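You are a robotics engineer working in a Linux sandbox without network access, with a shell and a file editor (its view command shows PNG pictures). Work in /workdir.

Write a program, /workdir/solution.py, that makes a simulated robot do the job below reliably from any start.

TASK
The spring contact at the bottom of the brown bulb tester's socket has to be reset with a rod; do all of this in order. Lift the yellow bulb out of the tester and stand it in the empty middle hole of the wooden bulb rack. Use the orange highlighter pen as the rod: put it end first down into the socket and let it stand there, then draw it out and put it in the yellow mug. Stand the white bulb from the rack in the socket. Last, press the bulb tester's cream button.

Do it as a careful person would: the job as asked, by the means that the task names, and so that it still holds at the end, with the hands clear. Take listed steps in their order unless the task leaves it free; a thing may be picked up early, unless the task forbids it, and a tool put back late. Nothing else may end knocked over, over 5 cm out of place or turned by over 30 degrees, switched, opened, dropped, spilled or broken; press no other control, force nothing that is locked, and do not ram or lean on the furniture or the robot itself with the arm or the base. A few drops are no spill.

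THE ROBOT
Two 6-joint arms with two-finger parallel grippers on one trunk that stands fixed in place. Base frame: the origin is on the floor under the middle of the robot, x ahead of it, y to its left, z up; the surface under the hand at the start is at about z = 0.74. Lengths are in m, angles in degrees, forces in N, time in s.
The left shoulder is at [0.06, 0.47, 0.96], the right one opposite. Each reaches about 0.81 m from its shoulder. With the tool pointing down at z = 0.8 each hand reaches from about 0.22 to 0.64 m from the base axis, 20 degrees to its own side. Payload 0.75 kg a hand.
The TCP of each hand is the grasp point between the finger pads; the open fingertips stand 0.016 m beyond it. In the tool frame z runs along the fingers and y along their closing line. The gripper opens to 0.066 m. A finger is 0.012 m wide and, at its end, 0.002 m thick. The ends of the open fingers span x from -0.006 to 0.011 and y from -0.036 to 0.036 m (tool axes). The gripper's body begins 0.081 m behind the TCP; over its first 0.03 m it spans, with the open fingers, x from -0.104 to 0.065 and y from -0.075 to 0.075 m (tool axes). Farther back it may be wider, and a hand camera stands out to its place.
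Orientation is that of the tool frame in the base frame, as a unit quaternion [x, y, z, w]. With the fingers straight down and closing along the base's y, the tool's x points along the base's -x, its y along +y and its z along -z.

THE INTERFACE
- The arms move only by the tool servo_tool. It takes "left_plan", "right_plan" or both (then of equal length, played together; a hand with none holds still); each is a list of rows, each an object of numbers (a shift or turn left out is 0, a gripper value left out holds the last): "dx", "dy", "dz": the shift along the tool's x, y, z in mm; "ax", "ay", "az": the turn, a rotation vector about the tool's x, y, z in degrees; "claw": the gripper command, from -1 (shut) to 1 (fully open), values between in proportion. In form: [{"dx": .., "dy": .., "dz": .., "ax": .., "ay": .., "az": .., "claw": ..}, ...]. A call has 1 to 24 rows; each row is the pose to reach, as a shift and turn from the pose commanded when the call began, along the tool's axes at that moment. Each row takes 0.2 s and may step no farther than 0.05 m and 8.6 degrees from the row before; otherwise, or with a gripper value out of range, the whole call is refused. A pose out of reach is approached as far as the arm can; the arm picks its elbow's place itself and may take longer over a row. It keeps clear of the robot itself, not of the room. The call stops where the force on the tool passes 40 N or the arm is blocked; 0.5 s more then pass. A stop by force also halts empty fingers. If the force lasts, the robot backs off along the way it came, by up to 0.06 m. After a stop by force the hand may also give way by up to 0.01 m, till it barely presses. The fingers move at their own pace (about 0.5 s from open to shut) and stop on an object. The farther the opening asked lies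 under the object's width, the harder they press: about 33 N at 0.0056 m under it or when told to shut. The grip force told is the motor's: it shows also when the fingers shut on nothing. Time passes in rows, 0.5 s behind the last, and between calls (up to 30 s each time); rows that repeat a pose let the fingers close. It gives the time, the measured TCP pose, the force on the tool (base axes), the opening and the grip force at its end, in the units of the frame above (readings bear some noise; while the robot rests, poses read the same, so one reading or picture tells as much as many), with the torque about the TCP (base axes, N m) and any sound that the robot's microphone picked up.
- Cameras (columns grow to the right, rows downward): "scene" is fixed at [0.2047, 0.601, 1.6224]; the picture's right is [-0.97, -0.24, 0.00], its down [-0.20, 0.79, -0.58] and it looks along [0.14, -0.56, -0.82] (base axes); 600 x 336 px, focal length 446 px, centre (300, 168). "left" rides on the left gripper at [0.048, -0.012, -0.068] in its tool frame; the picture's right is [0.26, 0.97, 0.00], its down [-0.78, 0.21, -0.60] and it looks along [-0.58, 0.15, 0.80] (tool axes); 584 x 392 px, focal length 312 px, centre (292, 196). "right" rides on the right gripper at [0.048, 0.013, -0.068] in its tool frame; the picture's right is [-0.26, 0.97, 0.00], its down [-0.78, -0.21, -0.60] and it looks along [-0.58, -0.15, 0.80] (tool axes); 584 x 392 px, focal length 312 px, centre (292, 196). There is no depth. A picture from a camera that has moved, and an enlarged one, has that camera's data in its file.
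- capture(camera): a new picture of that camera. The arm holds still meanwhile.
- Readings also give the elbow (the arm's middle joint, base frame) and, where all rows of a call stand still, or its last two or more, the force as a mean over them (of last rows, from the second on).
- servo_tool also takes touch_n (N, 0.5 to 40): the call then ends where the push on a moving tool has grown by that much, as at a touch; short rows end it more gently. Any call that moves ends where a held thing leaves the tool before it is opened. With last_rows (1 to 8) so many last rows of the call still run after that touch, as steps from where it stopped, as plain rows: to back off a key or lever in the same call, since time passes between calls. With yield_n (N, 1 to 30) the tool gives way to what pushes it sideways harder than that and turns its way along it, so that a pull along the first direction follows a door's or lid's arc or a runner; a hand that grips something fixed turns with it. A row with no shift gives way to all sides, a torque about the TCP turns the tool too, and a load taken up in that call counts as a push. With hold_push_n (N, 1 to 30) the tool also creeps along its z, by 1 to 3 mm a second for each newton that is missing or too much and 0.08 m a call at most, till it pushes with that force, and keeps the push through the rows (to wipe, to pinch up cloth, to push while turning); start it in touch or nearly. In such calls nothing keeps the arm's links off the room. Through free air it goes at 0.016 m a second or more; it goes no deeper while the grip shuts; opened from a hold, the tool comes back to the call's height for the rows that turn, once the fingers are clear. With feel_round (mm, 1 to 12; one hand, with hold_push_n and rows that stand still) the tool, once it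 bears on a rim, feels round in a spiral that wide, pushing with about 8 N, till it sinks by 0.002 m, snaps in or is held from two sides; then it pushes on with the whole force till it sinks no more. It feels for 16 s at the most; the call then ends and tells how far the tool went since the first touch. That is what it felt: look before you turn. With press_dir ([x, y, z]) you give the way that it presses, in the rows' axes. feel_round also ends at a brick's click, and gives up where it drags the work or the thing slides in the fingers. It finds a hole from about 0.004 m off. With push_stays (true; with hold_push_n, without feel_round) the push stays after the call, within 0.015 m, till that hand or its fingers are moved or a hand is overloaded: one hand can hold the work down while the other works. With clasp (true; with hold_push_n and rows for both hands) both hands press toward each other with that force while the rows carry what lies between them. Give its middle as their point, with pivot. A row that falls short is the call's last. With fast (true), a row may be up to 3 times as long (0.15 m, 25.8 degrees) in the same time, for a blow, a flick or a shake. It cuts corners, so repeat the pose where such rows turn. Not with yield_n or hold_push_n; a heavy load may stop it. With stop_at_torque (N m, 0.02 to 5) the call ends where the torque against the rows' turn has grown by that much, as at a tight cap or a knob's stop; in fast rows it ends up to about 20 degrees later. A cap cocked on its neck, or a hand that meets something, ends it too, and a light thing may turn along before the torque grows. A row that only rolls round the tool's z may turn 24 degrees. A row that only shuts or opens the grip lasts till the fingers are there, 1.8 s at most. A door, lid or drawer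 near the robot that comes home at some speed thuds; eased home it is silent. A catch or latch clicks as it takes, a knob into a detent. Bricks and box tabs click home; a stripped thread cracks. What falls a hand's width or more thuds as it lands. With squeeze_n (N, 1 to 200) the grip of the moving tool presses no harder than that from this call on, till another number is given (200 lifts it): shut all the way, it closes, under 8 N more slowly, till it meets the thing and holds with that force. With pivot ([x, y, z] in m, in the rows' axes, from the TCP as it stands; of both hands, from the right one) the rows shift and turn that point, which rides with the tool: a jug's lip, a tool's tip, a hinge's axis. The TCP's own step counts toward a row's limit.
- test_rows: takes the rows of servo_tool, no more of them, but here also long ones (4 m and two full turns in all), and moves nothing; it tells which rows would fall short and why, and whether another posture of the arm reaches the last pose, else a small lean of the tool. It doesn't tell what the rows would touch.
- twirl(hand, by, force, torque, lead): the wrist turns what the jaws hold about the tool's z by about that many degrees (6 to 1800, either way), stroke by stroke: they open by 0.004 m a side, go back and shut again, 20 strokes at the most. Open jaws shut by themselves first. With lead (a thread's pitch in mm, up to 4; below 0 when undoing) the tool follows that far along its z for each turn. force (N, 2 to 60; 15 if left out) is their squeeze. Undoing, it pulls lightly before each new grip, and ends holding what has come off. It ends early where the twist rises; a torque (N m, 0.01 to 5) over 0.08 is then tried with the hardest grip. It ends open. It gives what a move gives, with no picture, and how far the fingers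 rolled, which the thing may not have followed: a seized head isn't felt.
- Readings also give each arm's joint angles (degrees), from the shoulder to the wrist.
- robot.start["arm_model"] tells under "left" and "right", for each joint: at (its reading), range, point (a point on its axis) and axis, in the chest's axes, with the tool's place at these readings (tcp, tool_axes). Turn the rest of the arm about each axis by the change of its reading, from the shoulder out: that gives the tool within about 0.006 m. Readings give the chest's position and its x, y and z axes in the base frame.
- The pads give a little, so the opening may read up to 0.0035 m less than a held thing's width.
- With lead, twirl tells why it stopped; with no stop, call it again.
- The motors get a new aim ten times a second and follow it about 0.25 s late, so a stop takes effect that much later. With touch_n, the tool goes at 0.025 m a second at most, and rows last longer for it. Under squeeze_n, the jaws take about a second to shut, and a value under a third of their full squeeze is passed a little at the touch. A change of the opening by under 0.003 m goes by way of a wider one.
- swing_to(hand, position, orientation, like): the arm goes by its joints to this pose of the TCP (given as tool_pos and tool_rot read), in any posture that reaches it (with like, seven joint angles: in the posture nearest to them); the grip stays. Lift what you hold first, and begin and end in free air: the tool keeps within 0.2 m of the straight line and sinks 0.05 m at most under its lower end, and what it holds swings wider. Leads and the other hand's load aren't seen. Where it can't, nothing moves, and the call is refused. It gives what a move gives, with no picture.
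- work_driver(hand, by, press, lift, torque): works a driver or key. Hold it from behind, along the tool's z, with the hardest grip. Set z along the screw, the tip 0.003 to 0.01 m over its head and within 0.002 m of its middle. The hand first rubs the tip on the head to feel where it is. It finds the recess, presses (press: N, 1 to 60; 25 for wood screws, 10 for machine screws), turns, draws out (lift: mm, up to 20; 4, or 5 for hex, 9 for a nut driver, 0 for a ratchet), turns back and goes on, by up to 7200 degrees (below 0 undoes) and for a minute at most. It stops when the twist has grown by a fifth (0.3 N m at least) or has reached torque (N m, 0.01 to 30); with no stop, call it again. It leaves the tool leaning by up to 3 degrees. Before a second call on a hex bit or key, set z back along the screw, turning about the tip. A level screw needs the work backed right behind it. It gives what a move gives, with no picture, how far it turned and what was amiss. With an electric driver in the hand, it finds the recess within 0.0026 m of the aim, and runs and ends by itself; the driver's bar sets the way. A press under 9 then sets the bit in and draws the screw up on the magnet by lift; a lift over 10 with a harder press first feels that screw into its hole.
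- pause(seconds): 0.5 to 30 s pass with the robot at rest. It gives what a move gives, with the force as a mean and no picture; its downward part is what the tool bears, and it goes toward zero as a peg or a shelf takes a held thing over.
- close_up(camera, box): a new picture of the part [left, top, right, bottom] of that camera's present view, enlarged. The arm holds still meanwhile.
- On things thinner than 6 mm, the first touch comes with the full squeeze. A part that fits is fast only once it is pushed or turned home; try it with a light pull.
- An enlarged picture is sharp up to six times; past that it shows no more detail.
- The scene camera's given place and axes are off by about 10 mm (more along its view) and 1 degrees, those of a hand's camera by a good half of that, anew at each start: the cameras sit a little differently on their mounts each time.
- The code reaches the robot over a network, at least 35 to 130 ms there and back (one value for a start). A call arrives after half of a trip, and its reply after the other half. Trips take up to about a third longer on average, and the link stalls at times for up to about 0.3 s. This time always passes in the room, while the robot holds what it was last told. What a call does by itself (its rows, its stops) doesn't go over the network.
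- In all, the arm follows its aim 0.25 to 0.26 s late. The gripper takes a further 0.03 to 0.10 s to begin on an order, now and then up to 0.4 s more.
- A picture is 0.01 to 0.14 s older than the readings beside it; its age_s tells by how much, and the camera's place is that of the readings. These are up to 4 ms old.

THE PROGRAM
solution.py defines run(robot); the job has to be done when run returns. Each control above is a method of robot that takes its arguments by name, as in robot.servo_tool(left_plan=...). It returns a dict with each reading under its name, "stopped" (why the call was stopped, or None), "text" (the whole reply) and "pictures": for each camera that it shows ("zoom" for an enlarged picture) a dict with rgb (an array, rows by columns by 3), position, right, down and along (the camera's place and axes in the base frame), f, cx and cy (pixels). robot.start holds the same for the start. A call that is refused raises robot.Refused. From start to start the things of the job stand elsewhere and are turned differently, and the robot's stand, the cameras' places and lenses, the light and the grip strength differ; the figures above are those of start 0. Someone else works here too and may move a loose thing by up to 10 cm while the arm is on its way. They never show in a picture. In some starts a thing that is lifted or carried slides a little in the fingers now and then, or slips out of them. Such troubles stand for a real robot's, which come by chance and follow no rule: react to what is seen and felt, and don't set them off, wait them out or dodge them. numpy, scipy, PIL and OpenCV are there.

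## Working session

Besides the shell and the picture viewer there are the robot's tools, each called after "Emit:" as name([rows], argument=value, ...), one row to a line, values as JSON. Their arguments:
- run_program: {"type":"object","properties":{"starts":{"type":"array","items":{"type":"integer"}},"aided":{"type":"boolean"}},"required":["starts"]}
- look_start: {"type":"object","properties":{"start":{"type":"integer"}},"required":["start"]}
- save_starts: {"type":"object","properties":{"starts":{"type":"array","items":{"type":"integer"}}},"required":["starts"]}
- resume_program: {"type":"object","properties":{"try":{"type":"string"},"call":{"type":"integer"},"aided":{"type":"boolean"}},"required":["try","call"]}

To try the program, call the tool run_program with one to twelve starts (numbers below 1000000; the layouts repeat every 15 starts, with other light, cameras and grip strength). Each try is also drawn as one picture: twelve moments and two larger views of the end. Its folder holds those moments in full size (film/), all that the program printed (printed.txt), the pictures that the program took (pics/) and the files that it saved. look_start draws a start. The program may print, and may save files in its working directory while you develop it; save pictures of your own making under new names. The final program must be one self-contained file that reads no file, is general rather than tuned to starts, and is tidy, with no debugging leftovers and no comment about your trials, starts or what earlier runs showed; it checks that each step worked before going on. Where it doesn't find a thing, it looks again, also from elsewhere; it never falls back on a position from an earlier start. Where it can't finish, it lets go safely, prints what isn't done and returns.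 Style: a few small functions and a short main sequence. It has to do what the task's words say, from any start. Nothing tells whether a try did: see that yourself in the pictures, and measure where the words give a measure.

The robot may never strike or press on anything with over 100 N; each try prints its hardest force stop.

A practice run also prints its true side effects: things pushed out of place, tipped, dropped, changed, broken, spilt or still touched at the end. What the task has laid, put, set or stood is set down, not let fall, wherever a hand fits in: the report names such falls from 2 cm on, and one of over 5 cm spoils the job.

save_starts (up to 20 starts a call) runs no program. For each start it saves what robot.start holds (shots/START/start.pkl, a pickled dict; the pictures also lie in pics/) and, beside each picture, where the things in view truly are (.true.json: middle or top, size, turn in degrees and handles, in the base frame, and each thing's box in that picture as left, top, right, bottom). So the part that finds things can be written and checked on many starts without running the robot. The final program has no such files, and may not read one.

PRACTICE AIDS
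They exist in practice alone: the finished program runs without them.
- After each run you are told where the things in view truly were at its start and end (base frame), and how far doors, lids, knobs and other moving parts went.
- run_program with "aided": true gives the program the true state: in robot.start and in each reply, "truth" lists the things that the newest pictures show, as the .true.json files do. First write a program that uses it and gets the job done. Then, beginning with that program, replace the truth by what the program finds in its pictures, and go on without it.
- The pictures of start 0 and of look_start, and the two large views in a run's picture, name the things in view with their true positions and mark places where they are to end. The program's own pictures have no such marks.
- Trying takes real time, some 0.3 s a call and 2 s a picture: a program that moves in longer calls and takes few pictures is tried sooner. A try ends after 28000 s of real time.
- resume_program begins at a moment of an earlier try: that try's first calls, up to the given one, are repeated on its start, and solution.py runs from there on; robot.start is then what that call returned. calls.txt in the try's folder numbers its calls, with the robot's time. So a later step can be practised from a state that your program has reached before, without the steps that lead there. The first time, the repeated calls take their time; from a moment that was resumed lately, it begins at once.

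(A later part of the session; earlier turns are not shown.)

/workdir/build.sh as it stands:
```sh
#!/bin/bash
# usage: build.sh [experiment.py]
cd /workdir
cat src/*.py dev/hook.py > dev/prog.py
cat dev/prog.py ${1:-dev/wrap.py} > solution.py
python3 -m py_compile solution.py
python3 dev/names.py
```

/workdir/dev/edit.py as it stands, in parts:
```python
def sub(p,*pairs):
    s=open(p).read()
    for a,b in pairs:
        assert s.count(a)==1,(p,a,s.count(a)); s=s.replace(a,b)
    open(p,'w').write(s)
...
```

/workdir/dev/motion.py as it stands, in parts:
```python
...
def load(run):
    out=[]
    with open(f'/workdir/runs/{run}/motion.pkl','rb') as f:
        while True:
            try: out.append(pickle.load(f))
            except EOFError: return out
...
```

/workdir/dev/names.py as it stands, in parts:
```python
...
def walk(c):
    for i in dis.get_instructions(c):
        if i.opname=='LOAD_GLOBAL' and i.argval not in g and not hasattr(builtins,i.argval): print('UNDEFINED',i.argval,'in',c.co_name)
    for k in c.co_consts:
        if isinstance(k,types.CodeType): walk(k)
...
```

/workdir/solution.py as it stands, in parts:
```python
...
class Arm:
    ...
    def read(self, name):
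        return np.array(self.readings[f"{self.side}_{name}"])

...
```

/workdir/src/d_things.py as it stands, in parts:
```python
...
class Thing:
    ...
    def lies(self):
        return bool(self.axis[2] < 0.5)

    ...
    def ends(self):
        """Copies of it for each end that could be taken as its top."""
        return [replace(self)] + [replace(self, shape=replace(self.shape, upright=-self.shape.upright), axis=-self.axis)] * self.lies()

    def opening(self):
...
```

```bash
cd /workdir; cat src/f_zhand.py src/g_job.py
```

```text
# ---------------------------------------------------------------- hands

class Hand(Arm):
    """An arm that grips and carries things. It knows where its load sits, in tool axes."""

    load = load_origin = load_axis = None

    def above(self, place, axes):
        """The pose at travelling height over a place, drawn in as far as the arm's reach asks."""
        place = flat(place) + HIGH * UP
        while self.inverse(place, axes)[2] < np.radians(35):
            place = place + 0.005 * unit(flat(self.shoulder - place))
        return place, axes

    def rise(self):
        if self.pose()[0][2] < HIGH - 0.02:
            self.move(*self.above(*self.pose()), step=0.02)

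    def park(self):
        self.rise()
        self.travel(*pose_of(PARK[self.side]))

    def grip(self, width):
        self.send([self.aim], claw=float(np.clip(2 * width / OPEN - 1, -1, 1)))

    def holds(self):
        return bool(self.load and self.read("grasp_force") > 2 and 0.8 < self.read("grip_width") / self.load.radius < 2.5)

    def note_load(self, thing):
        place, axes = self.pose()
        self.load, self.load_origin, self.load_axis = thing, (thing.origin - place) @ axes, thing.axis @ axes

    def upright(self):
        """Tool axes with which the load stands upright."""
        return swing(self.load_axis, UP)

    def grasp(self, thing, axes):
        for _ in range(3):
            self.move(thing.handle(axes), axes)
            if norm(self.pose()[0] - thing.handle(axes)) < 0.0025:
                break
        if thing.lies():  # narrowed fingers get farther down
            self.grip(2 * thing.radius + 0.003)
            self.move(thing.origin + thing.hold * thing.axis - axes @ [0.003, 0, 0.005], axes)
        self.grip(0)
        self.note_load(thing)

    def carry(self, foot, axes, step=0.004, tries=1):
        """Bring the load's foot to a place."""
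        for _ in range(tries):
            if not self.holds() or norm((self.load.foot() - foot) * [1, 1, 0.2]) < 0.0009:
                break
            self.move(foot - axes @ (self.load_origin - self.load.depth * self.load_axis), axes, step)
            place, now = self.pose()
            self.load.origin, self.load.axis = place + now @ self.load_origin, now @ self.load_axis

    def lower(self, hole, axes):
        """Bring the load to just over a hole; from there into its mouth; and if it goes in, to the floor."""
        height = self.load.foot()[2] - hole.origin[2]
        if height > -0.004:
            self.carry(hole.origin + 0.004 * UP, axes, tries=4)
        if -0.004 < height < 0.014:
            self.carry(hole.origin - 0.009 * UP, axes, step=0.001)
        if self.load.foot()[2] < hole.origin[2] - 0.004:
            if self.load.loose_in(hole):
                self.carry(hole.foot() + 0.006 * UP, axes, step=0.002, tries=3)
            self.carry(hole.foot() - 0.003 * UP, axes, step=0.002)

    def let_go(self, thing):
        """Open, back away from a thing and park."""
        self.grip(thing.opening())
        place, axes = self.pose()
        self.move(place - 0.07 * axes[:, 2], axes)
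        self.park()
        self.grip(OPEN)
        self.load = None

    def push(self, point, axes, degrees):
        """Push down on a point with shut fingers by sending the soft joints past it. True if it clicks."""
        touch, clicks = point - axes @ [0.009, 0, TIP], self.clicks
        self.grip(0)
        self.move(touch + 0.012 * UP, axes)
        self.move(touch, axes, step=0.003)
        path = self.joints() + np.linspace(0, degrees * np.radians([0, 1, 0.4, 0, 0.3, 0]), 10)
        self.follow(path)
        self.follow(path[::-1])
        self.move(touch + 0.012 * UP, axes)
        return self.clicks > clicks


# ---------------------------------------------------------------- the work

class Bench:
    """The two arms, the things before them, and the ways to handle these."""

    def __init__(self, robot):
        readings = dict(robot.start)
        self.left, self.right = Hand(robot, "left", readings), Hand(robot, "right", readings)
        self.socket = Thing("socket", SOCKET, BROWN, 0.078, 0.023, 0.014, sides=((27, 22, 0.43), (-30, 22, 0.43)))
        self.cup = Thing("rack's middle hole", CUP, WOOD, 0.026, 0.016, 0.014, sides=((6, 26, 0.36), (-44, 24, 0.36)))
        self.mug = Thing("mug", MUG, YELLOW, 0.095, 0.085, 0.039, sides=((40, 28, 0.4), (-3, 28, 0.4)))
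        self.button = Thing("button", BUTTON, BROWN, 0.056, 0.003, 0.011)
        self.pen = Thing("highlighter", PEN, ORANGE, 0.008, 0.061, 0.0085, hold=0.042, away=(0.07, 0, -0.08))
        self.blue = Thing("blue bulb", replace(BULB, lowest=-0.036), BLUE, 0.088, 0.078, 0.03)
        self.yellow = Thing("yellow bulb", BULB, AMBER, 0.133, 0.078, 0.03, home=self.socket)
        self.white = Thing("white bulb", BULB, WOOD, 0.088, 0.078, 0.03, opposite=self.blue,
                           home=replace(self.cup, name="rack's end hole"))

    # ---- seeing

    def survey(self):
        """Calibrate both arms from pictures of the bench, then find the things on it."""
        self.left.park()
        shots = []
        for arm in (self.right, self.left):
            for row in SURVEY[arm.side]:
                arm.travel(*pose_of(row))
                view = arm.look()
                shots.append((arm, arm.joints(), view))
        if not calibrate((self.left, self.right), shots):
            raise Failed("the pictures of the bench do not agree")
        self.seek(self.yellow, self.white, self.cup, self.button, self.mug)

    def seek(self, *things):
        """Look for things from one place after another."""
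        self.left.park()
        for row in LOOKOUTS:
            self.right.travel(*pose_of(row))
            view = self.right.look()
            things = [thing for thing in things if not thing.find(self.right, view)]
            if not things:
                return
        raise Failed(f"the {things[0].name} is not to be seen")

    def watch(self, thing, hole):
        """See from two sides how a thing stands against a hole, whose place is taken as given."""
        views, hand, middle = [], [], hole.origin + 0.045 * UP
        for side in hole.sides:
            self.right.travel(*watch_pose(self.right, middle, *side))
            views.append(self.right.look(middle, 0.17))
            hand.append(self.left.pose()[0])
            seen = replace(hole)
            if not seen.spot(views[-1:], 0.025):
                return False
            views[-1].eye += hole.origin - seen.origin
        views[0].eye += (hand[1] - hand[0]) * self.left.holds()
        hole.sides = hole.sides[::-1]
        return thing.spot(views, 0.025, 15, hole) or thing.spot(views, 0.045, 66, hole)

    def rests_in(self, thing, hole):
        """Note whether a thing that has been let go is in a hole. True if it is on the floor of it."""
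        thing.origin, thing.axis = thing.seated(hole).origin, UP
        if hole is self.mug:
            self.right.travel(*watch_pose(self.right, hole.origin, 0, 40, 0.4))
            mouth = hole.origin + np.mgrid[-0.027:0.027:30j, -0.027:0.027:30j, 0:1].squeeze().T
            seen = thing.patch.covers(self.right.look(), mouth).mean() > 0.02
        else:
            seen = self.watch(thing, hole)
        thing.hole = hole if seen and thing.stands_in(hole, hole.depth) else None
        return seen and thing.stands_in(hole, 0.005)

    # ---- planning

    def others(self, thing):
        """What the hand has to keep clear of when it is at a thing."""
        return [bulb for bulb in (self.yellow, self.white, self.blue) if bulb.name != thing.name], self.mug

    def choose_grip(self, thing, hole):
        """The awkwardness and the tool axes of the best way to take a thing and set it into a hole."""
        tilts = range(54, 91, 6) if thing.lies() else range(32, 57, 4)
        others, choices = self.others(thing), []
        for tilt, roll in product(tilts, [0] if thing is self.pen else range(0, 360, 15)):
            there, _ = best_axes(self.left, thing.seated(hole), tool(0, tilt, roll), others)
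            for end in thing.ends():
                here, axes = best_axes(self.left, end, tool(0, tilt, roll), others)
                choices.append((here + there, axes, end.shape, end.axis))
        cost, axes, thing.shape, thing.axis = min(choices, key=itemgetter(0))
        return cost, axes

    def choose_place(self, arm, thing):
        """Foot and tool axes for laying the held thing clear of the mug, where the left hand can take it well."""
        others, choices = self.others(thing), []
        for x, y, azimuth in product((0.25, 0.3), (-0.04, 0, 0.04), range(0, 360, 30)):
            laid = replace(thing, origin=np.array([x, y, TABLE + thing.radius]), axis=heading(azimuth))
            laying, axes = best_axes(arm, laid, arm.upright(), others)
            taking = min(awkwardness(self.left, end, tool(bearing(end.axis), 0), others)
                         for end in replace(laid, hold=self.pen.hold).ends())
            crowding = (0.16 / norm(flat(laid.origin - self.mug.origin))) ** 8
            choices.append((laying + min(taking, 100) + crowding, laid.foot(), axes))
        return min(choices, key=itemgetter(0))[1:]

    # ---- handling

    def go_over(self, arm, place, axes):
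        """Bring one hand over a place, with the other out of its way."""
        (self.right if arm is self.left else self.left).park()
        arm.rise()
        arm.travel(*arm.above(place, axes))

    def approach(self, arm, thing, axes):
        """Bring the open hand before a thing, guided by its own camera. False if the thing is gone."""
        arm.grip(thing.opening())
        self.go_over(arm, thing.handle(axes) + axes @ thing.away, axes)
        for part in (1, 0.5):
            arm.move(thing.handle(axes) + part * axes @ thing.away, axes, step=0.012)
            if not thing.spot([arm.look()], 0.025 * part, 6, thing.hole):
                return False
        return True

    def take(self, arm, thing, axes):
        """Grip a thing and lift it clear. If its hole comes along, it is set back."""
        if not self.approach(arm, thing, axes):
            return False
        arm.grasp(thing, axes)
        foot, hole = thing.foot(), thing.hole
        arm.carry(foot + ((hole.depth + 0.014) * thing.axis if hole else 0.04 * UP), axes)
        if hole and arm.holds() and not (self.watch(thing, hole) and thing.hangs_over(hole)):
            arm.carry(foot, axes)
            return False
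        return arm.holds()

    def put(self, thing, hole):
        """Lower the held thing into a hole, lining it up by sight. True once it stands on the floor."""
        arm = self.left
        cost, axes = best_axes(arm, thing.seated(hole), arm.upright(), self.others(thing))
        if cost == np.inf:
            self.lay_down(arm)
            return False
        self.go_over(arm, hole.origin, axes)
        arm.carry(hole.origin + 0.028 * UP, axes, step=0.012)
        for attempt in range(10):
            hidden = thing.origin[2] < hole.origin[2]
            if not (arm.holds() and (hidden or self.watch(thing, hole))):
                return False
            leeway = 0.001 + 0.0001 * attempt
            if thing.stands_in(hole, 3 * leeway) and (hidden or thing.balances_in(hole, leeway)):
                return True
            arm.note_load(thing)
            if angle(thing.axis, UP) > 15:
                return False
            axes = swing(axes @ arm.load_axis, UP) @ axes
            arm.lower(hole, axes)
        return False

    def lay_down(self, arm):
        foot, axes = self.choose_place(arm, arm.load)
        self.go_over(arm, foot, axes)
        arm.carry(foot, axes, step=0.008)
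        arm.grip(arm.load.opening())

    def bring_in_reach(self, thing):
        """Move a thing that lies awkwardly, with whichever hand gets at it best."""
        choices = [(*best_axes(arm, end, tool(0, tilt), self.others(thing)), arm, end)
                   for arm in (self.left, self.right) for tilt in range(50, 131, 10)
                   for end in thing.ends() + replace(thing, hold=0).ends()]
        cost, axes, arm, end = min(choices, key=itemgetter(0))
        if cost == np.inf:
            raise Failed(f"neither hand can get at the {thing.name}")
        if self.take(arm, end, axes):
            self.lay_down(arm)
        arm.let_go(end)

    def fetch(self, thing, hole):
        """Get a thing into the left hand, starting over whenever it is moved away or slips."""
        for attempt in range(8):
            if not thing.hole:
                self.seek(thing)
            if thing.lies() and hole is self.mug:  # the mug needs a grip from above, so stand it up first
                self.transfer(thing, self.socket)
            cost, axes = self.choose_grip(thing, hole)
            if thing.lies() and cost > 7.5 + attempt:
                self.bring_in_reach(thing)
            elif cost == np.inf:
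                break
            elif self.take(self.left, thing, axes):
                return
            else:
                self.left.let_go(thing)
                if thing.hole:
                    self.rests_in(thing, thing.hole)
        raise Failed(f"the {thing.name} cannot be picked up")

    def transfer(self, thing, hole):
        """Move a thing into a hole and see that it stays there."""
        for _ in range(6):
            if self.left.holds():
                self.seek(hole)
            else:
                self.fetch(thing, hole)
            if self.put(thing, hole) or not self.left.holds():
                self.left.let_go(thing)
                if self.rests_in(thing, hole):
                    return
        raise Failed(f"the {thing.name} does not stay in the {hole.name}")

    def press(self, button):
        """Push a button, harder each time, till it clicks."""
        for degrees in (2.5, 3.5, 5):
            _, axes = best_axes(self.left, button, tool(0, 40), self.others(button))
            clicked = self.approach(self.left, button, axes) and self.left.push(button.origin, axes, degrees)
            self.left.let_go(button)
            if clicked:
                return
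            self.seek(button)
        raise Failed("the button does not click")

    def clear_away(self):
        """Lay down whatever is still held, and take both hands out of the way."""
        for arm in (self.right, self.left):
            if arm.holds():
                self.lay_down(arm)
                arm.let_go(arm.load)
        self.go_over(self.left, *pose_of(REST))


def run(robot):
    bench = Bench(robot)
    steps = [("finding the things", bench.survey),
             ("standing the yellow bulb in the rack", bench.transfer, bench.yellow, bench.cup),
             ("standing the highlighter in the socket", bench.transfer, bench.pen, bench.socket),
             ("putting the highlighter in the mug", bench.transfer, bench.pen, bench.mug),
             ("standing the white bulb in the socket", bench.transfer, bench.white, bench.socket),
             ("pressing the button", bench.press, bench.button)]
    for number, (_, step, *things) in enumerate(steps):
        try:
            step(*things)
        except (Failed, robot.Refused) as trouble:
            print(f"Not done, as {trouble}:", "; ".join(name for name, *_ in steps[number:]))
            break
    with suppress(robot.Refused):
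        bench.clear_away()
```

```bash
cd /workdir; cp -r src old/src_0935; awk 'length>120{print FILENAME": "FNR": "length}' src/*.py; cat dev/edit.py; cat dev/names.py; cat dev/hook.py | head -80; python3 -m pyflakes --version; python3 -m pycodestyle --version
```

```text
src/d_things.py: 94: 135
src/f_zhand.py: 27: 122
def sub(p,*pairs):
    s=open(p).read()
    for a,b in pairs:
        assert s.count(a)==1,(p,a,s.count(a)); s=s.replace(a,b)
    open(p,'w').write(s)
def cut(p,a,b,new):
    s=open(p).read(); i=s.index(a); j=s.index(b,i+1) if b else len(s)
    open(p,'w').write(s[:i]+new+s[j:])
import dis, builtins, types, sys
src=open('solution.py').read(); code=compile(src,'solution.py','exec'); g={'__name__':'__main__'}; exec(code,g)
def walk(c):
    for i in dis.get_instructions(c):
        if i.opname=='LOAD_GLOBAL' and i.argval not in g and not hasattr(builtins,i.argval): print('UNDEFINED',i.argval,'in',c.co_name)
    for k in c.co_consts:
        if isinstance(k,types.CodeType): walk(k)
walk(code)
# development-only helpers, prepended to the program by build.sh
import pickle as _pk, os as _os, time as _time
np.set_printoptions(precision=4, suppress=True, linewidth=200)
_LOG = [None, None]
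def note(*a):
    if _LOG[0] is None: _LOG[0] = open('log.txt', 'w') if _os.path.exists('.link') else __import__('sys').stdout
    print(f'[{_LOG[1].n}]' if _LOG[1] else '', *[round(float(x), 4) if isinstance(x, (float, np.floating)) else x for x in a], file=_LOG[0], flush=True)
def mm(v): return (np.asarray(v) * 1000).round(1)
class Spy:
    def __init__(s, r): s.r = r; s.start = r.start; s.Refused = r.Refused; s.n = 0; s.T = {}; s.upd(r.start); _LOG[1] = s
    def upd(s, x):
        for t in x.get('truth', []):
            o = s.T.get(t['name']); s.T[t['name']] = t
            if o and t['name'] in ('highlighter', 'mug', 'bulb rack', 'bulb tester', 'battery tray') and norm(np.subtract(o['centre'], t['centre'])) > .004 and abs(o['centre'][2] - t['centre'][2]) < .003 and t['foot_top_z'][0] < .745: note('MOVED', t['name'], o['centre'], t['centre'], o['yaw'], t['yaw'])
        w = x.get('left_grip_width')
        if w is not None:
            if abs(w - s.__dict__.get('w', w)) > .002: note('  width', w)
            s.w = w
    def __getattr__(s, k):
        def f(**kw):
            if s.__dict__.get('bench'): save_state(s.bench, s.n)
            t0 = _time.time(); x = getattr(s.r, k)(**kw); s.n += 1; s.upd(x)
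            with open('wall.txt', 'a') as w: print(s.n, k, round(t0 % 1e5, 2), round(_time.time() - t0, 2), x.get('t'), file=w)
            if x.get('stopped'): note('STOPPED', x['stopped'])
            for l in x['text'].split('\n'):
                if k in ('servo_tool', 'pause', 'swing_to') and not l.startswith(('t:', 'left_', 'right_', 'chest', 'left joints', 'right joints', 'stop')): note('TEXT', l)
            return x
        return f
def keep(name, obj):
    def strip(o):
        if isinstance(o, View): return dict(rgb=o.rgb, f=o.f, cx=o.centre[0] + .5, cy=o.centre[1] + .5, eye=o.eye, axes=o.axes)
        if isinstance(o, (list, tuple)): return [strip(k) for k in o]
        if isinstance(o, dict): return {k: strip(v) for k, v in o.items()}
        return o
    _os.makedirs('kept', exist_ok=True)
    _pk.dump(strip(obj), open(f'kept/{_LOG[1].n:03d}_{name}.pkl', 'wb'))
def restore(o):
    if isinstance(o, str) and o.endswith('.pkl'): o = _pk.load(open(o, 'rb'))
    if isinstance(o, dict): return View(o, o['eye'], o['axes']) if 'eye' in o else {k: restore(v) for k, v in o.items()}
    return [restore(k) for k in o] if isinstance(o, list) else o
def draw(view, *things, scale=1):
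    im = cv2.resize(view.rgb, None, fx=scale, fy=scale, interpolation=cv2.INTER_CUBIC)
    for shape, foot, axis in things:
        for u, v in (view.project(shape.outline(foot, axis, view.eye)[0]) + .5) * scale:
            if 0 <= u < im.shape[1] and 0 <= v < im.shape[0]: im[int(v), int(u)] = (0, 255, 0)
    return im
def show(name, view, *things):
    if _LOG[1] is None: return
    _os.makedirs('shown', exist_ok=True)
    cv2.imwrite(f'shown/{_LOG[1].n:03d}_{name}.png', draw(view, *things)[..., ::-1])
TN = {'yellow bulb': 'yellow light bulb', 'white bulb': 'white light bulb', 'blue bulb': 'blue light bulb', 'highlighter': 'highlighter', 'socket': 'bulb tester socket', "rack's middle hole": 'bulb rack middle cup', 'mug': 'mug', 'button': 'bulb tester test button'}
def true_pose(name, T=None):
    t = (T or _LOG[1].T).get(TN.get(name))
    if t is None: return None
    if 'bulb' in name: return np.array(t['centre']) + .024 * UP, UP
    if name == 'highlighter': return np.array(t['centre']), heading(t['yaw'])
    if name == 'socket': return np.array(t['top']) + .024 * UP, UP
    if name == 'mug': return np.array(t['centre']) - .019 * heading(t['yaw']) + .048 * UP, UP
    if name == 'button': return np.array(t['handles'][0]), UP
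    return np.array(t['top']) + .016 * UP, UP
def true_offset(thing, hole):
    t = _LOG[1].T.get(TN[thing.name]); h = true_pose(hole.name)
    return t and h and (mm(t['centre'] - h[0] - UP * (.054 if 'bulb' in thing.name else .061)).tolist(), t.get('tilt'))
def spotted(thing, views, origin, axis, fit, reach, lean):
    if _LOG[1] is None: return
    note('  spot', thing.name, len(views), mm(origin - thing.origin), round(angle(axis, thing.axis), 1), round(fit, 2))
    tag = thing.name.split()[0].replace("'s", "")
    _LOG.append(0)
    keep(f'{len(_LOG):03d}_spot_' + tag, dict(views=views, name=thing.name, shape=thing.shape.upright, cut=thing.hole and thing.hole.depth - thing.depth, prior=(thing.origin, thing.axis), got=(origin, axis, fit), reach=reach, lean=lean, T=dict(_LOG[1].T)))
    for k, v in enumerate(views[:2]): show(f'{tag}{k}', v, (thing.shape, origin, axis))
_send = Arm.send
def _logged_send(self, poses, **o):
    claw = o.get('claw')
    b = self.inverse(*self.aim), self.inverse(*self.reading()), self.readings['t']
    r = _send(self, poses, **o)
    if self.side == 'left':
        with open('motion.pkl', 'ab') as f: _pk.dump((_LOG[1].n, b, [self.inverse(*p) for p in poses], self.inverse(*self.reading()), self.readings['t'], self.read('wrist_force'), claw), f)
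    return r
Arm.send = _logged_send
def load_calibration(b):
python3.13: No module named pyflakes
python3.13: No module named pycodestyle
```

```bash
cd /workdir; cat dev/wrap.py; cat dev/e55.py; cat lg; cat dev/ev.py; ls runs | tail -14; ls runs/035_start153
```

```text
main = run
def run(robot):
    _pk.dump(dict(robot.start), open('start.pkl', 'wb'))
    try: main(Spy(robot))
    except Exception as e:
        note(__import__('traceback').format_exc()); print('CRASH', repr(e))
def run(robot):
    s = _os.getcwd().split('start')[1]
    robot, b = resumed(robot, *{'130': ('025_start130', 197), '126': ('024_start126', 227)}[s]); arm = b.left; thing, hole = b.pen, b.socket
    axes = arm.pose()[1]; b.watch(thing, hole)
    for k, (lift, push, step) in enumerate([(.004, .003, .002), (.003, .0015, .002), (.003, .0015, .001)] * 6):
        arm.note_load(thing); axes = swing(axes @ arm.load_axis, UP) @ axes
        arm.carry(hole.foot() + lift * UP, axes, step=0.002, tries=3); e1 = mm(thing.foot() - hole.foot())
        arm.carry(hole.foot() - push * UP, axes, step=step); e2 = mm(thing.origin - hole.foot() - .061 * UP)
        b.watch(thing, hole)
        note('R', k % 3, e1, e2, mm(thing.origin - hole.foot() - .061 * UP), angle(thing.axis, UP), robot.T['highlighter']['centre'])
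#!/bin/bash
# lg RUN FROM TO [exclude-regex]
awk -v a=$2 -v b=$3 '{n=substr($1,2)+0} n>=a && n<=b' /workdir/runs/$1/log.txt | grep -Ev "${4:-TEXT}" | sed -E 's/ +/ /g; s/\[ /[/g; s/ \]/]/g; s/from guess//; s/highlighter/pen/g; s/\.0,/,/g; s/\.0\]/]/g; s/([0-9]\.[0-9]{3})[0-9]/\1/g' | cut -c1-150
# one line of events per run
import sys,re,glob
for d in sorted(sum([glob.glob('/workdir/runs/'+a+'*') for a in sys.argv[1:]],[])):
    out=[]; low={}
    for l in open(d+'/log.txt'):
        w=l.split()
        if len(w)<2: continue
        n=w[0].strip('[]')
        if w[1]=='calibration': out.append(f"cal{int(w[3])/int(w[2]):.2f}/{float(w[4]):.1f}")
        elif w[1]=='GRIP': out.append('|'+n+w[2][0]+re.search(r'\d+\.\d|inf',l[6:]).group(0))
        elif w[1]=='watch': out.append('w'+str(round(float(re.search(r'\[(.*?)\]',l[6:]).group(1).split()[2]))))
        elif w[1]=='take': out.append('t')
        elif w[1]=='RESTS': out.append('ok' if w[-1]=='True' else 'NOTIN')
        elif w[1] in('JAM','RELAY','MOVED'): out.append(w[1]+n+(w[2][:3] if len(w)>2 else ''))
        elif w[1]=='STOPPED': out.append(('LOST' if 'left the tool' in l else 'STOP')+n)
        elif w[1]=='press' and w[-1]=='True': out.append('p'+w[2])
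        elif w[1]=='in': out.append('m'+w[-1])
        elif w[1]=='spot' and float(w[-1])<.33: out.append(f'low{n}{w[2][0]}{w[-1]}')
        elif w[1]=='TEXT' and 'thud' in l: out.append('THUD'+n)
        elif 'Traceback' in l: out.append('CRASH')
    print(d.split('start')[1],' '.join(out))
033_start130
034_start130
035_start130
035_start143
035_start144
035_start145
035_start146
035_start147
035_start148
035_start149
035_start150
035_start151
035_start152
035_start153
calls.txt
film
film.png
kept
log.txt
motion.pkl
pics
printed.txt
shown
solution.py
start.pkl
state
wall.txt
```

```bash
cd /workdir; python3 - <<'E'
import sys; sys.path.insert(0,'dev')
from edit import sub
sub('src/d_things.py',('''        return [replace(self)] + [replace(self, shape=replace(self.shape, upright=-self.shape.upright), axis=-self.axis)] * self.lies()
''','''        turned = replace(self, shape=replace(self.shape, upright=-self.shape.upright), axis=-self.axis)
        return [replace(self), turned] if self.lies() else [replace(self)]
'''))
sub('src/f_zhand.py',('''        return bool(self.load and self.read("grasp_force") > 2 and 0.8 < self.read("grip_width") / self.load.radius < 2.5)
''','''        force, width = self.read("grasp_force"), self.read("grip_width")
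        return bool(self.load and force > 2 and 0.8 < width / self.load.radius < 2.5)
'''))
E
cat src/*.py > solution.py; python3 -m py_compile solution.py; python3 dev/names.py; awk 'length>120' solution.py; wc solution.py
python3 - <<'E'
import ast,re
s=open('/workdir/solution.py').read()
t=ast.parse(s)
names=[n.name for n in ast.walk(t) if isinstance(n,(ast.FunctionDef,ast.ClassDef))]
names+=[x.id for n in t.body if isinstance(n,ast.Assign) for x in ast.walk(n.targets[0]) if isinstance(x,ast.Name)]
names+=[a.asname or a.name for n in t.body if isinstance(n,(ast.Import,ast.ImportFrom)) for a in n.names]
print([n for n in names if len(re.findall(r'\b'+n+r'\b',s))<2])
E
```

```text
  978  5802 47378 solution.py
['run']
```

Emit:
run_program(starts=[154,155,156,158,159,160,161,162,163,164,165,166])

```text
start 154: the program ran to its end; ended at 705 s after 380 calls; force stops 0; side effects: none; picture: runs/036_start154/film.png
truly, at the start (base frame, m): yellow light bulb middle [0.68, 0.15, 0.849], turned -90.0 degrees; bulb rack middle cup top [0.5, -0.05, 0.75], turned -90.0 degrees; highlighter middle [0.32, 0.016, 0.748], turned -4.0 degrees; bulb tester socket top [0.68, 0.15, 0.795], turned -90.0 degrees; mug middle [0.354, 0.229, 0.787], turned -158.0 degrees; white light bulb middle [0.5, 0.025, 0.804], turned -90.0 degrees; bulb tester test button middle [0.62, 0.11, 0.793], slid to -0.0 (shut 0.0, open 0.003); blue light bulb middle [0.5, -0.125, 0.804], turned -90.0 degrees; bulb rack middle [0.5, -0.05, 0.753], turned -90.0 degrees; battery tester test button middle [0.487, 0.372, 0.771], slid to -0.0 (shut 0.0, open 0.003); rechargeable AA battery middle [0.475, 0.295, 0.751], turned -90.0 degrees; battery tester plus contact middle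 [0.543, 0.367, 0.78], slid to -0.0 (shut 0.0, open 0.001); D battery middle [0.485, 0.225, 0.759], turned -90.0 degrees; rechargeable AA battery middle [0.498, 0.295, 0.751], turned -90.0 degrees; rechargeable AA battery middle [0.521, 0.295, 0.751], turned -90.0 degrees; battery tester sliding contact middle [0.543, 0.438, 0.783], slid to 0.0 (shut 0.0, open 0.02)
truly, at the end (base frame, m): yellow light bulb middle [0.502, -0.05, 0.804], turned -119.0 degrees; bulb rack middle cup top [0.502, -0.05, 0.75], turned -90.0 degrees; highlighter middle [0.371, 0.235, 0.808], turned -112.0 degrees; bulb tester socket top [0.68, 0.15, 0.795], turned -90.0 degrees; mug middle [0.354, 0.229, 0.787], turned -158.0 degrees; white light bulb middle [0.679, 0.15, 0.849], turned -43.0 degrees; bulb tester test button middle [0.62, 0.11, 0.793], slid to -0.0 (shut 0.0, open 0.003); blue light bulb middle [0.502, -0.125, 0.804], turned -90.0 degrees; teal nine volt battery middle [0.485, 0.145, 0.752], turned -90.0 degrees; bulb rack middle [0.502, -0.05, 0.753], turned -90.0 degrees; video tape middle [0.505, -0.395, 0.777], turned -93.0 degrees; AA battery middle [0.52, 0.145, 0.751], turned -90.0 degrees; D battery middle [0.485, 0.225, 0.759], turned -90.0 degrees; AA battery middle [0.542, 0.145, 0.751], turned -90.0 degrees; video tape middle [0.505, -0.395, 0.752], turned -88.0 degrees; smoke alarm middle [0.3, -0.55, 0.756], turned -90.0 degrees
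truly, parts that move: bulb tester test button slides from 0 (shut) to 3 (open) mm: -0 at the start, -0 to 3 on the way, -0 at the end; battery tester test button slides from 0 (shut) to 3 (open) mm: -0 at the start, -0 to -0 on the way, -0 at the end; battery tester plus contact slides from 0 (shut) to 1 (open) mm: -0 at the start, -0 to -0 on the way, -0 at the end; battery tester sliding contact slides from 0 (shut) to 20 (open) mm: 0 at the start, 0 to 0 on the way, 0 at the end; tape rewinder lid turns from 0 (shut) to 100 (open) degrees: -0 at the start, -0 to -0 on the way, -0 at the end; battery charger start button slides from 0 (shut) to 3 (open) mm: -0 at the start, -0 to -0 on the way, -0 at the end; smoke alarm battery door turns from 0 (shut) to 100 (open) degrees: -0 at the start, -0 to -0 on the way, -0 at the end; battery charger lid turns from 0 (shut) to 100 (open) degrees: -0 at the start, -0 to -0 on the way, -0 at the end

start 155: the program ran to its end; ended at 634 s after 339 calls; force stops 0; side effects: none; picture: runs/036_start155/film.png
truly, at the start (base frame, m): yellow light bulb middle [0.68, 0.2, 0.849], turned -90.0 degrees; bulb rack middle cup top [0.5, 0.0, 0.75], turned -90.0 degrees; highlighter middle [0.306, 0.024, 0.748], turned -142.0 degrees; bulb tester socket top [0.68, 0.2, 0.795], turned -90.0 degrees; mug middle [0.312, 0.22, 0.787], turned 95.0 degrees; white light bulb middle [0.5, 0.075, 0.804], turned -90.0 degrees; bulb tester test button middle [0.62, 0.16, 0.793], slid to -0.0 (shut 0.0, open 0.003); blue light bulb middle [0.5, -0.075, 0.804], turned -90.0 degrees; bulb rack middle [0.5, 0.0, 0.753], turned -90.0 degrees; teal nine volt battery middle [0.485, 0.195, 0.752], turned -90.0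 degrees; D battery middle [0.485, 0.275, 0.759], turned -90.0 degrees; AA battery middle [0.52, 0.195, 0.751], turned -90.0 degrees; rechargeable AA battery middle [0.475, 0.345, 0.751], turned -90.0 degrees
truly, at the end (base frame, m): yellow light bulb middle [0.5, 0.001, 0.804], turned -115.0 degrees; bulb rack middle cup top [0.5, 0.001, 0.75], turned -90.0 degrees; highlighter middle [0.313, 0.201, 0.808], turned -132.0 degrees; bulb tester socket top [0.68, 0.2, 0.795], turned -90.0 degrees; mug middle [0.312, 0.22, 0.787], turned 95.0 degrees; white light bulb middle [0.68, 0.199, 0.849], turned -34.0 degrees; bulb tester test button middle [0.62, 0.16, 0.793], slid to -0.0 (shut 0.0, open 0.003); blue light bulb middle [0.5, -0.074, 0.804], turned -90.0 degrees; smoke alarm battery door middle [0.301, -0.5, 0.777], turned to -0.0 degrees (shut 0.0, open 100.0); bulb rack middle [0.5, 0.001, 0.753], turned -90.0 degrees; smoke alarm middle [0.3, -0.5, 0.756], turned -90.0 degrees; smoke alarm test button middle [0.252, -0.512, 0.757], slid to -0.0 (shut 0.0, open 0.003); video tape middle [0.505, -0.345, 0.777], turned -93.0 degrees; teal nine volt battery middle [0.485, 0.195, 0.752], turned -90.0 degrees; video tape middle [0.505, -0.345, 0.752], turned -88.0 degrees; label roll middle [0.49, -0.485, 0.754], turned -90.0 degrees
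truly, parts that move: bulb tester test button slides from 0 (shut) to 3 (open) mm: -0 at the start, -0 to 3 on the way, -0 at the end; battery tester test button slides from 0 (shut) to 3 (open) mm: -0 at the start, -0 to -0 on the way, -0 at the end; battery tester plus contact slides from 0 (shut) to 1 (open) mm: -0 at the start, -0 to -0 on the way, -0 at the end; battery tester sliding contact slides from 0 (shut) to 20 (open) mm: 0 at the start, 0 to 0 on the way, 0 at the end; tape rewinder lid turns from 0 (shut) to 100 (open) degrees: -0 at the start, -0 to -0 on the way, -0 at the end; smoke alarm battery door turns from 0 (shut) to 100 (open) degrees: -0 at the start, -0 to -0 on the way, -0 at the end; battery charger start button slides from 0 (shut) to 3 (open) mm: -0 at the start, -0 to -0 on the way, -0 at the end; smoke alarm test button slides from 0 (shut) to 3 (open) mm: -0 at the start, -0 to -0 on the way, -0 at the end

start 156: the program ran to its end; ended at 713 s after 376 calls; force stops 0; side effects: none; picture: runs/036_start156/film.png
truly, at the start (base frame, m): yellow light bulb middle [0.68, 0.2, 0.849], turned -90.0 degrees; bulb rack middle cup top [0.5, 0.0, 0.75], turned -90.0 degrees; highlighter middle [0.324, 0.099, 0.748], turned -31.0 degrees; bulb tester socket top [0.68, 0.2, 0.795], turned -90.0 degrees; mug middle [0.268, 0.239, 0.787], turned -129.0 degrees; white light bulb middle [0.5, 0.075, 0.804], turned -90.0 degrees; bulb tester test button middle [0.62, 0.16, 0.793], slid to -0.0 (shut 0.0, open 0.003); blue light bulb middle [0.5, -0.075, 0.804], turned -90.0 degrees; bulb rack middle [0.5, 0.0, 0.753], turned -90.0 degrees; tape rewinder lid middle [0.654, -0.04, 0.811], turned to -0.0 degrees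 (shut 0.0, open 100.0); teal nine volt battery middle [0.485, 0.195, 0.752], turned -90.0 degrees; AA battery middle [0.52, 0.195, 0.751], turned -90.0 degrees; tape rewinder middle [0.655, -0.04, 0.774], turned -90.0 degrees; AA battery middle [0.542, 0.195, 0.751], turned -90.0 degrees; D battery middle [0.485, 0.275, 0.759], turned -90.0 degrees; video tape middle [0.505, -0.345, 0.777], turned -93.0 degrees
truly, at the end (base frame, m): yellow light bulb middle [0.5, 0.0, 0.804], turned -118.0 degrees; bulb rack middle cup top [0.5, 0.0, 0.75], turned -90.0 degrees; highlighter middle [0.279, 0.254, 0.808], turned 20.0 degrees; bulb tester socket top [0.68, 0.2, 0.795], turned -90.0 degrees; mug middle [0.268, 0.239, 0.787], turned -129.0 degrees; white light bulb middle [0.681, 0.2, 0.849], turned -37.0 degrees; bulb tester test button middle [0.62, 0.16, 0.793], slid to -0.0 (shut 0.0, open 0.003); blue light bulb middle [0.501, -0.075, 0.804], turned -90.0 degrees; smoke alarm battery door middle [0.301, -0.5, 0.777], turned to -0.0 degrees (shut 0.0, open 100.0); bulb rack middle [0.5, 0.0, 0.753], turned -90.0 degrees; smoke alarm middle [0.3, -0.5, 0.756], turned -90.0 degrees; video tape middle [0.505, -0.345, 0.777], turned -93.0 degrees; teal nine volt battery middle [0.485, 0.195, 0.752], turned -90.0 degrees; video tape middle [0.505, -0.345, 0.752], turned -88.0 degrees; label roll middle [0.49, -0.485, 0.754], turned -90.0 degrees; AA battery middle [0.52, 0.195, 0.751], turned -90.0 degrees
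truly, parts that move: bulb tester test button slides from 0 (shut) to 3 (open) mm: -0 at the start, -0 to 3 on the way, -0 at the end; tape rewinder lid turns from 0 (shut) to 100 (open) degrees: -0 at the start, -0 to -0 on the way, -0 at the end; battery tester test button slides from 0 (shut) to 3 (open) mm: -0 at the start, -0 to -0 on the way, -0 at the end; battery tester plus contact slides from 0 (shut) to 1 (open) mm: -0 at the start, -0 to -0 on the way, -0 at the end; smoke alarm battery door turns from 0 (shut) to 100 (open) degrees: -0 at the start, -0 to -0 on the way, -0 at the end; battery charger start button slides from 0 (shut) to 3 (open) mm: -0 at the start, -0 to -0 on the way, -0 at the end; bulk tape eraser erase button slides from 0 (shut) to 3 (open) mm: -0 at the start, -0 to -0 on the way, -0 at the end; battery tester sliding contact slides from 0 (shut) to 20 (open) mm: 0 at the start, 0 to 0 on the way, 0 at the end

start 158: the program ran to its end; ended at 639 s after 335 calls; force stops 0; side effects: none; picture: runs/036_start158/film.png
truly, at the start (base frame, m): yellow light bulb middle [0.68, 0.15, 0.849], turned -90.0 degrees; bulb rack middle cup top [0.5, -0.05, 0.75], turned -90.0 degrees; highlighter middle [0.227, 0.054, 0.748], turned -72.0 degrees; bulb tester socket top [0.68, 0.15, 0.795], turned -90.0 degrees; mug middle [0.336, 0.215, 0.787], turned 40.0 degrees; white light bulb middle [0.5, 0.025, 0.804], turned -90.0 degrees; bulb tester test button middle [0.62, 0.11, 0.793], slid to -0.0 (shut 0.0, open 0.003); blue light bulb middle [0.5, -0.125, 0.804], turned -90.0 degrees; D battery middle [0.485, 0.225, 0.759], turned -90.0 degrees; teal nine volt battery middle [0.485, 0.145, 0.752],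 turned -90.0 degrees; rechargeable AA battery middle [0.475, 0.295, 0.751], turned -90.0 degrees; bulb rack middle [0.5, -0.05, 0.753], turned -90.0 degrees; battery tray middle [0.51, 0.215, 0.75], turned -90.0 degrees; AA battery middle [0.52, 0.145, 0.751], turned -90.0 degrees; rechargeable AA battery middle [0.498, 0.295, 0.751], turned -90.0 degrees; C battery middle [0.535, 0.225, 0.756], turned -90.0 degrees
truly, at the end (base frame, m): yellow light bulb middle [0.502, -0.051, 0.804], turned -116.0 degrees; bulb rack middle cup top [0.502, -0.051, 0.75], turned -90.0 degrees; highlighter middle [0.322, 0.204, 0.808], turned 47.0 degrees; bulb tester socket top [0.68, 0.15, 0.795], turned -90.0 degrees; mug middle [0.336, 0.215, 0.787], turned 40.0 degrees; white light bulb middle [0.68, 0.149, 0.849], turned -49.0 degrees; bulb tester test button middle [0.62, 0.11, 0.793], slid to -0.0 (shut 0.0, open 0.003); blue light bulb middle [0.502, -0.126, 0.804], turned -90.0 degrees; bulb rack middle [0.502, -0.051, 0.753], turned -90.0 degrees; teal nine volt battery middle [0.485, 0.145, 0.752], turned -90.0 degrees; smoke alarm battery door middle [0.301, -0.55, 0.777], turned to -0.0 degrees (shut 0.0, open 100.0); video tape middle [0.505, -0.395, 0.777], turned -93.0 degrees; AA battery middle [0.52, 0.145, 0.751], turned -90.0 degrees; smoke alarm middle [0.3, -0.55, 0.756], turned -90.0 degrees; video tape middle [0.505, -0.395, 0.752], turned -88.0 degrees; D battery middle [0.485, 0.225, 0.759], turned -90.0 degrees
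truly, parts that move: bulb tester test button slides from 0 (shut) to 3 (open) mm: -0 at the start, -0 to 3 on the way, -0 at the end; battery tester test button slides from 0 (shut) to 3 (open) mm: -0 at the start, -0 to -0 on the way, -0 at the end; battery tester plus contact slides from 0 (shut) to 1 (open) mm: -0 at the start, -0 to -0 on the way, -0 at the end; battery tester sliding contact slides from 0 (shut) to 20 (open) mm: 0 at the start, 0 to 0 on the way, 0 at the end; computer tower disc tray slides from 0 (shut) to 140 (open) mm: 0 at the start, 0 to 0 on the way, 0 at the end; tape rewinder lid turns from 0 (shut) to 100 (open) degrees: -0 at the start, -0 to -0 on the way, -0 at the end; battery charger start button slides from 0 (shut) to 3 (open) mm: -0 at the start, -0 to -0 on the way, -0 at the end; smoke alarm battery door turns from 0 (shut) to 100 (open) degrees: -0 at the start, -0 to -0 on the way, -0 at the end

start 159: the program ran to its end; ended at 867 s after 442 calls; force stops 8, the hardest at 40 N; side effects: none; picture: runs/036_start159/film.png
truly, at the start (base frame, m): yellow light bulb middle [0.68, 0.15, 0.849], turned -90.0 degrees; bulb rack middle cup top [0.5, -0.05, 0.75], turned -90.0 degrees; highlighter middle [0.284, 0.067, 0.748], turned -180.0 degrees; bulb tester socket top [0.68, 0.15, 0.795], turned -90.0 degrees; mug middle [0.331, 0.19, 0.787], turned 92.0 degrees; white light bulb middle [0.5, 0.025, 0.804], turned -90.0 degrees; bulb tester test button middle [0.62, 0.11, 0.793], slid to -0.0 (shut 0.0, open 0.003); blue light bulb middle [0.5, -0.125, 0.804], turned -90.0 degrees; bulb rack middle [0.5, -0.05, 0.753], turned -90.0 degrees; D battery middle [0.485, 0.225, 0.759], turned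 -90.0 degrees; battery tester test button middle [0.487, 0.372, 0.771], slid to -0.0 (shut 0.0, open 0.003); rechargeable AA battery middle [0.475, 0.295, 0.751], turned -90.0 degrees; rechargeable AA battery middle [0.498, 0.295, 0.751], turned -90.0 degrees; tape rewinder lid middle [0.654, -0.09, 0.811], turned to -0.0 degrees (shut 0.0, open 100.0); battery tester plus contact middle [0.543, 0.367, 0.78], slid to -0.0 (shut 0.0, open 0.001); teal nine volt battery middle [0.485, 0.145, 0.752], turned -90.0 degrees
truly, at the end (base frame, m): yellow light bulb middle [0.225, -0.06, 0.764], turned -22.0 degrees; bulb rack middle cup top [0.498, -0.054, 0.75], turned -72.0 degrees; highlighter middle [0.284, 0.067, 0.748], turned -180.0 degrees; bulb tester socket top [0.68, 0.15, 0.795], turned -90.0 degrees; mug middle [0.331, 0.19, 0.787], turned 92.0 degrees; white light bulb middle [0.474, 0.019, 0.805], turned -77.0 degrees; bulb tester test button middle [0.62, 0.11, 0.793], slid to -0.0 (shut 0.0, open 0.003); blue light bulb middle [0.521, -0.125, 0.804], turned -72.0 degrees; bulb rack middle [0.498, -0.054, 0.753], turned -72.0 degrees; teal nine volt battery middle [0.485, 0.145, 0.752], turned -90.0 degrees; video tape middle [0.505, -0.395, 0.777], turned -93.0 degrees; AA battery middle [0.52, 0.145, 0.751], turned -90.0 degrees; D battery middle [0.485, 0.225, 0.759], turned -90.0 degrees; AA battery middle [0.542, 0.145, 0.751], turned -90.0 degrees; video tape middle [0.505, -0.395, 0.752], turned -88.0 degrees; battery tray middle [0.51, 0.215, 0.75], turned -90.0 degrees
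truly, parts that move: bulb tester test button slides from 0 (shut) to 3 (open) mm: -0 at the start, -0 to -0 on the way, -0 at the end; battery tester test button slides from 0 (shut) to 3 (open) mm: -0 at the start, -0 to -0 on the way, -0 at the end; tape rewinder lid turns from 0 (shut) to 100 (open) degrees: -0 at the start, -0 to -0 on the way, -0 at the end; battery tester plus contact slides from 0 (shut) to 1 (open) mm: -0 at the start, -0 to -0 on the way, -0 at the end; battery tester sliding contact slides from 0 (shut) to 20 (open) mm: 0 at the start, 0 to 0 on the way, 0 at the end; computer tower disc tray slides from 0 (shut) to 140 (open) mm: 0 at the start, 0 to 0 on the way, 0 at the end; battery charger start button slides from 0 (shut) to 3 (open) mm: -0 at the start, -0 to -0 on the way, -0 at the end; smoke alarm battery door turns from 0 (shut) to 100 (open) degrees: -0 at the start, -0 to -0 on the way, -0 at the end
Not done, as the yellow bulb does not stay in the rack's middle hole: standing the yellow bulb in the rack; standing the highlighter in the socket; putting the highlighter in the mug; standing the white bulb in the socket; pressing the button

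start 160: the program ran to its end; ended at 691 s after 367 calls; force stops 0; side effects: none; picture: runs/036_start160/film.png
truly, at the start (base frame, m): yellow light bulb middle [0.68, 0.15, 0.849], turned -90.0 degrees; bulb rack middle cup top [0.5, -0.05, 0.75], turned -90.0 degrees; highlighter middle [0.37, -0.09, 0.748], turned 167.0 degrees; bulb tester socket top [0.68, 0.15, 0.795], turned -90.0 degrees; mug middle [0.282, 0.224, 0.787], turned -169.0 degrees; white light bulb middle [0.5, 0.025, 0.804], turned -90.0 degrees; bulb tester test button middle [0.62, 0.11, 0.793], slid to -0.0 (shut 0.0, open 0.003); blue light bulb middle [0.5, -0.125, 0.804], turned -90.0 degrees; bulb rack middle [0.5, -0.05, 0.753], turned -90.0 degrees; D battery middle [0.485, 0.225, 0.759], turned -90.0 degrees; teal nine volt battery middle [0.485, 0.145, 0.752], turned -90.0 degrees; rechargeable AA battery middle [0.475, 0.295, 0.751], turned -90.0 degrees; AA battery middle [0.52, 0.145, 0.751], turned -90.0 degrees; battery tray middle [0.51, 0.215, 0.75], turned -90.0 degrees; rechargeable AA battery middle [0.498, 0.295, 0.751], turned -90.0 degrees; C battery middle [0.535, 0.225, 0.756], turned -90.0 degrees
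truly, at the end (base frame, m): yellow light bulb middle [0.5, -0.051, 0.804], turned -116.0 degrees; bulb rack middle cup top [0.501, -0.051, 0.75], turned -90.0 degrees; highlighter middle [0.3, 0.228, 0.808], turned -159.0 degrees; bulb tester socket top [0.68, 0.15, 0.795], turned -90.0 degrees; mug middle [0.282, 0.224, 0.787], turned -169.0 degrees; white light bulb middle [0.681, 0.15, 0.849], turned -35.0 degrees; bulb tester test button middle [0.62, 0.11, 0.793], slid to -0.0 (shut 0.0, open 0.003); blue light bulb middle [0.501, -0.126, 0.804], turned -90.0 degrees; bulb rack middle [0.501, -0.051, 0.753], turned -90.0 degrees; teal nine volt battery middle [0.485, 0.145, 0.752], turned -90.0 degrees; video tape middle [0.505, -0.395, 0.777], turned -93.0 degrees; AA battery middle [0.52, 0.145, 0.751], turned -90.0 degrees; video tape middle [0.505, -0.395, 0.752], turned -88.0 degrees; D battery middle [0.485, 0.225, 0.759], turned -90.0 degrees; AA battery middle [0.542, 0.145, 0.751], turned -90.0 degrees; bulk tape eraser erase button middle [0.572, -0.435, 0.778], slid to -0.0 (shut 0.0, open 0.003)
truly, parts that move: bulb tester test button slides from 0 (shut) to 3 (open) mm: -0 at the start, -0 to 3 on the way, -0 at the end; battery tester test button slides from 0 (shut) to 3 (open) mm: -0 at the start, -0 to -0 on the way, -0 at the end; battery tester plus contact slides from 0 (shut) to 1 (open) mm: -0 at the start, -0 to -0 on the way, -0 at the end; battery tester sliding contact slides from 0 (shut) to 20 (open) mm: 0 at the start, 0 to 0 on the way, 0 at the end; computer tower disc tray slides from 0 (shut) to 140 (open) mm: 0 at the start, 0 to 0 on the way, 0 at the end; tape rewinder lid turns from 0 (shut) to 100 (open) degrees: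 -0 at the start, -0 to -0 on the way, -0 at the end; battery charger start button slides from 0 (shut) to 3 (open) mm: -0 at the start, -0 to -0 on the way, -0 at the end; battery charger lid turns from 0 (shut) to 100 (open) degrees: -0 at the start, -0 to -0 on the way, -0 at the end

start 161: the program ran to its end; ended at 660 s after 340 calls; force stops 0; side effects: none; picture: runs/036_start161/film.png
truly, at the start (base frame, m): yellow light bulb middle [0.68, 0.15, 0.849], turned -90.0 degrees; bulb rack middle cup top [0.5, -0.05, 0.75], turned -90.0 degrees; highlighter middle [0.265, 0.001, 0.748], turned -148.0 degrees; bulb tester socket top [0.68, 0.15, 0.795], turned -90.0 degrees; mug middle [0.246, 0.29, 0.787], turned -34.0 degrees; white light bulb middle [0.5, 0.025, 0.804], turned -90.0 degrees; bulb tester test button middle [0.62, 0.11, 0.793], slid to -0.0 (shut 0.0, open 0.003); blue light bulb middle [0.5, -0.125, 0.804], turned -90.0 degrees; bulb rack middle [0.5, -0.05, 0.753], turned -90.0 degrees; tape rewinder lid middle [0.654, -0.09, 0.811], turned to -0.0 degrees (shut 0.0, open 100.0); D battery middle [0.485, 0.225, 0.759], turned -90.0 degrees; teal nine volt battery middle [0.485, 0.145, 0.752], turned -90.0 degrees; rechargeable AA battery middle [0.475, 0.295, 0.751], turned -90.0 degrees; battery tester test button middle [0.487, 0.372, 0.771], slid to -0.0 (shut 0.0, open 0.003); rechargeable AA battery middle [0.498, 0.295, 0.751], turned -90.0 degrees; AA battery middle [0.52, 0.145, 0.751], turned -90.0 degrees
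truly, at the end (base frame, m): yellow light bulb middle [0.502, -0.051, 0.804], turned -117.0 degrees; bulb rack middle cup top [0.502, -0.051, 0.75], turned -90.0 degrees; highlighter middle [0.232, 0.3, 0.808], turned 32.0 degrees; bulb tester socket top [0.68, 0.15, 0.795], turned -90.0 degrees; mug middle [0.246, 0.29, 0.787], turned -34.0 degrees; white light bulb middle [0.681, 0.15, 0.849], turned -25.0 degrees; bulb tester test button middle [0.62, 0.11, 0.793], slid to -0.0 (shut 0.0, open 0.003); blue light bulb middle [0.502, -0.126, 0.804], turned -90.0 degrees; bulb rack middle [0.502, -0.051, 0.753], turned -90.0 degrees; teal nine volt battery middle [0.485, 0.145, 0.752], turned -90.0 degrees; video tape middle [0.505, -0.395, 0.777], turned -93.0 degrees; smoke alarm battery door middle [0.301, -0.55, 0.777], turned to -0.0 degrees (shut 0.0, open 100.0); AA battery middle [0.52, 0.145, 0.751], turned -90.0 degrees; smoke alarm middle [0.3, -0.55, 0.756], turned -90.0 degrees; video tape middle [0.505, -0.395, 0.752], turned -88.0 degrees; D battery middle [0.485, 0.225, 0.759], turned -90.0 degrees
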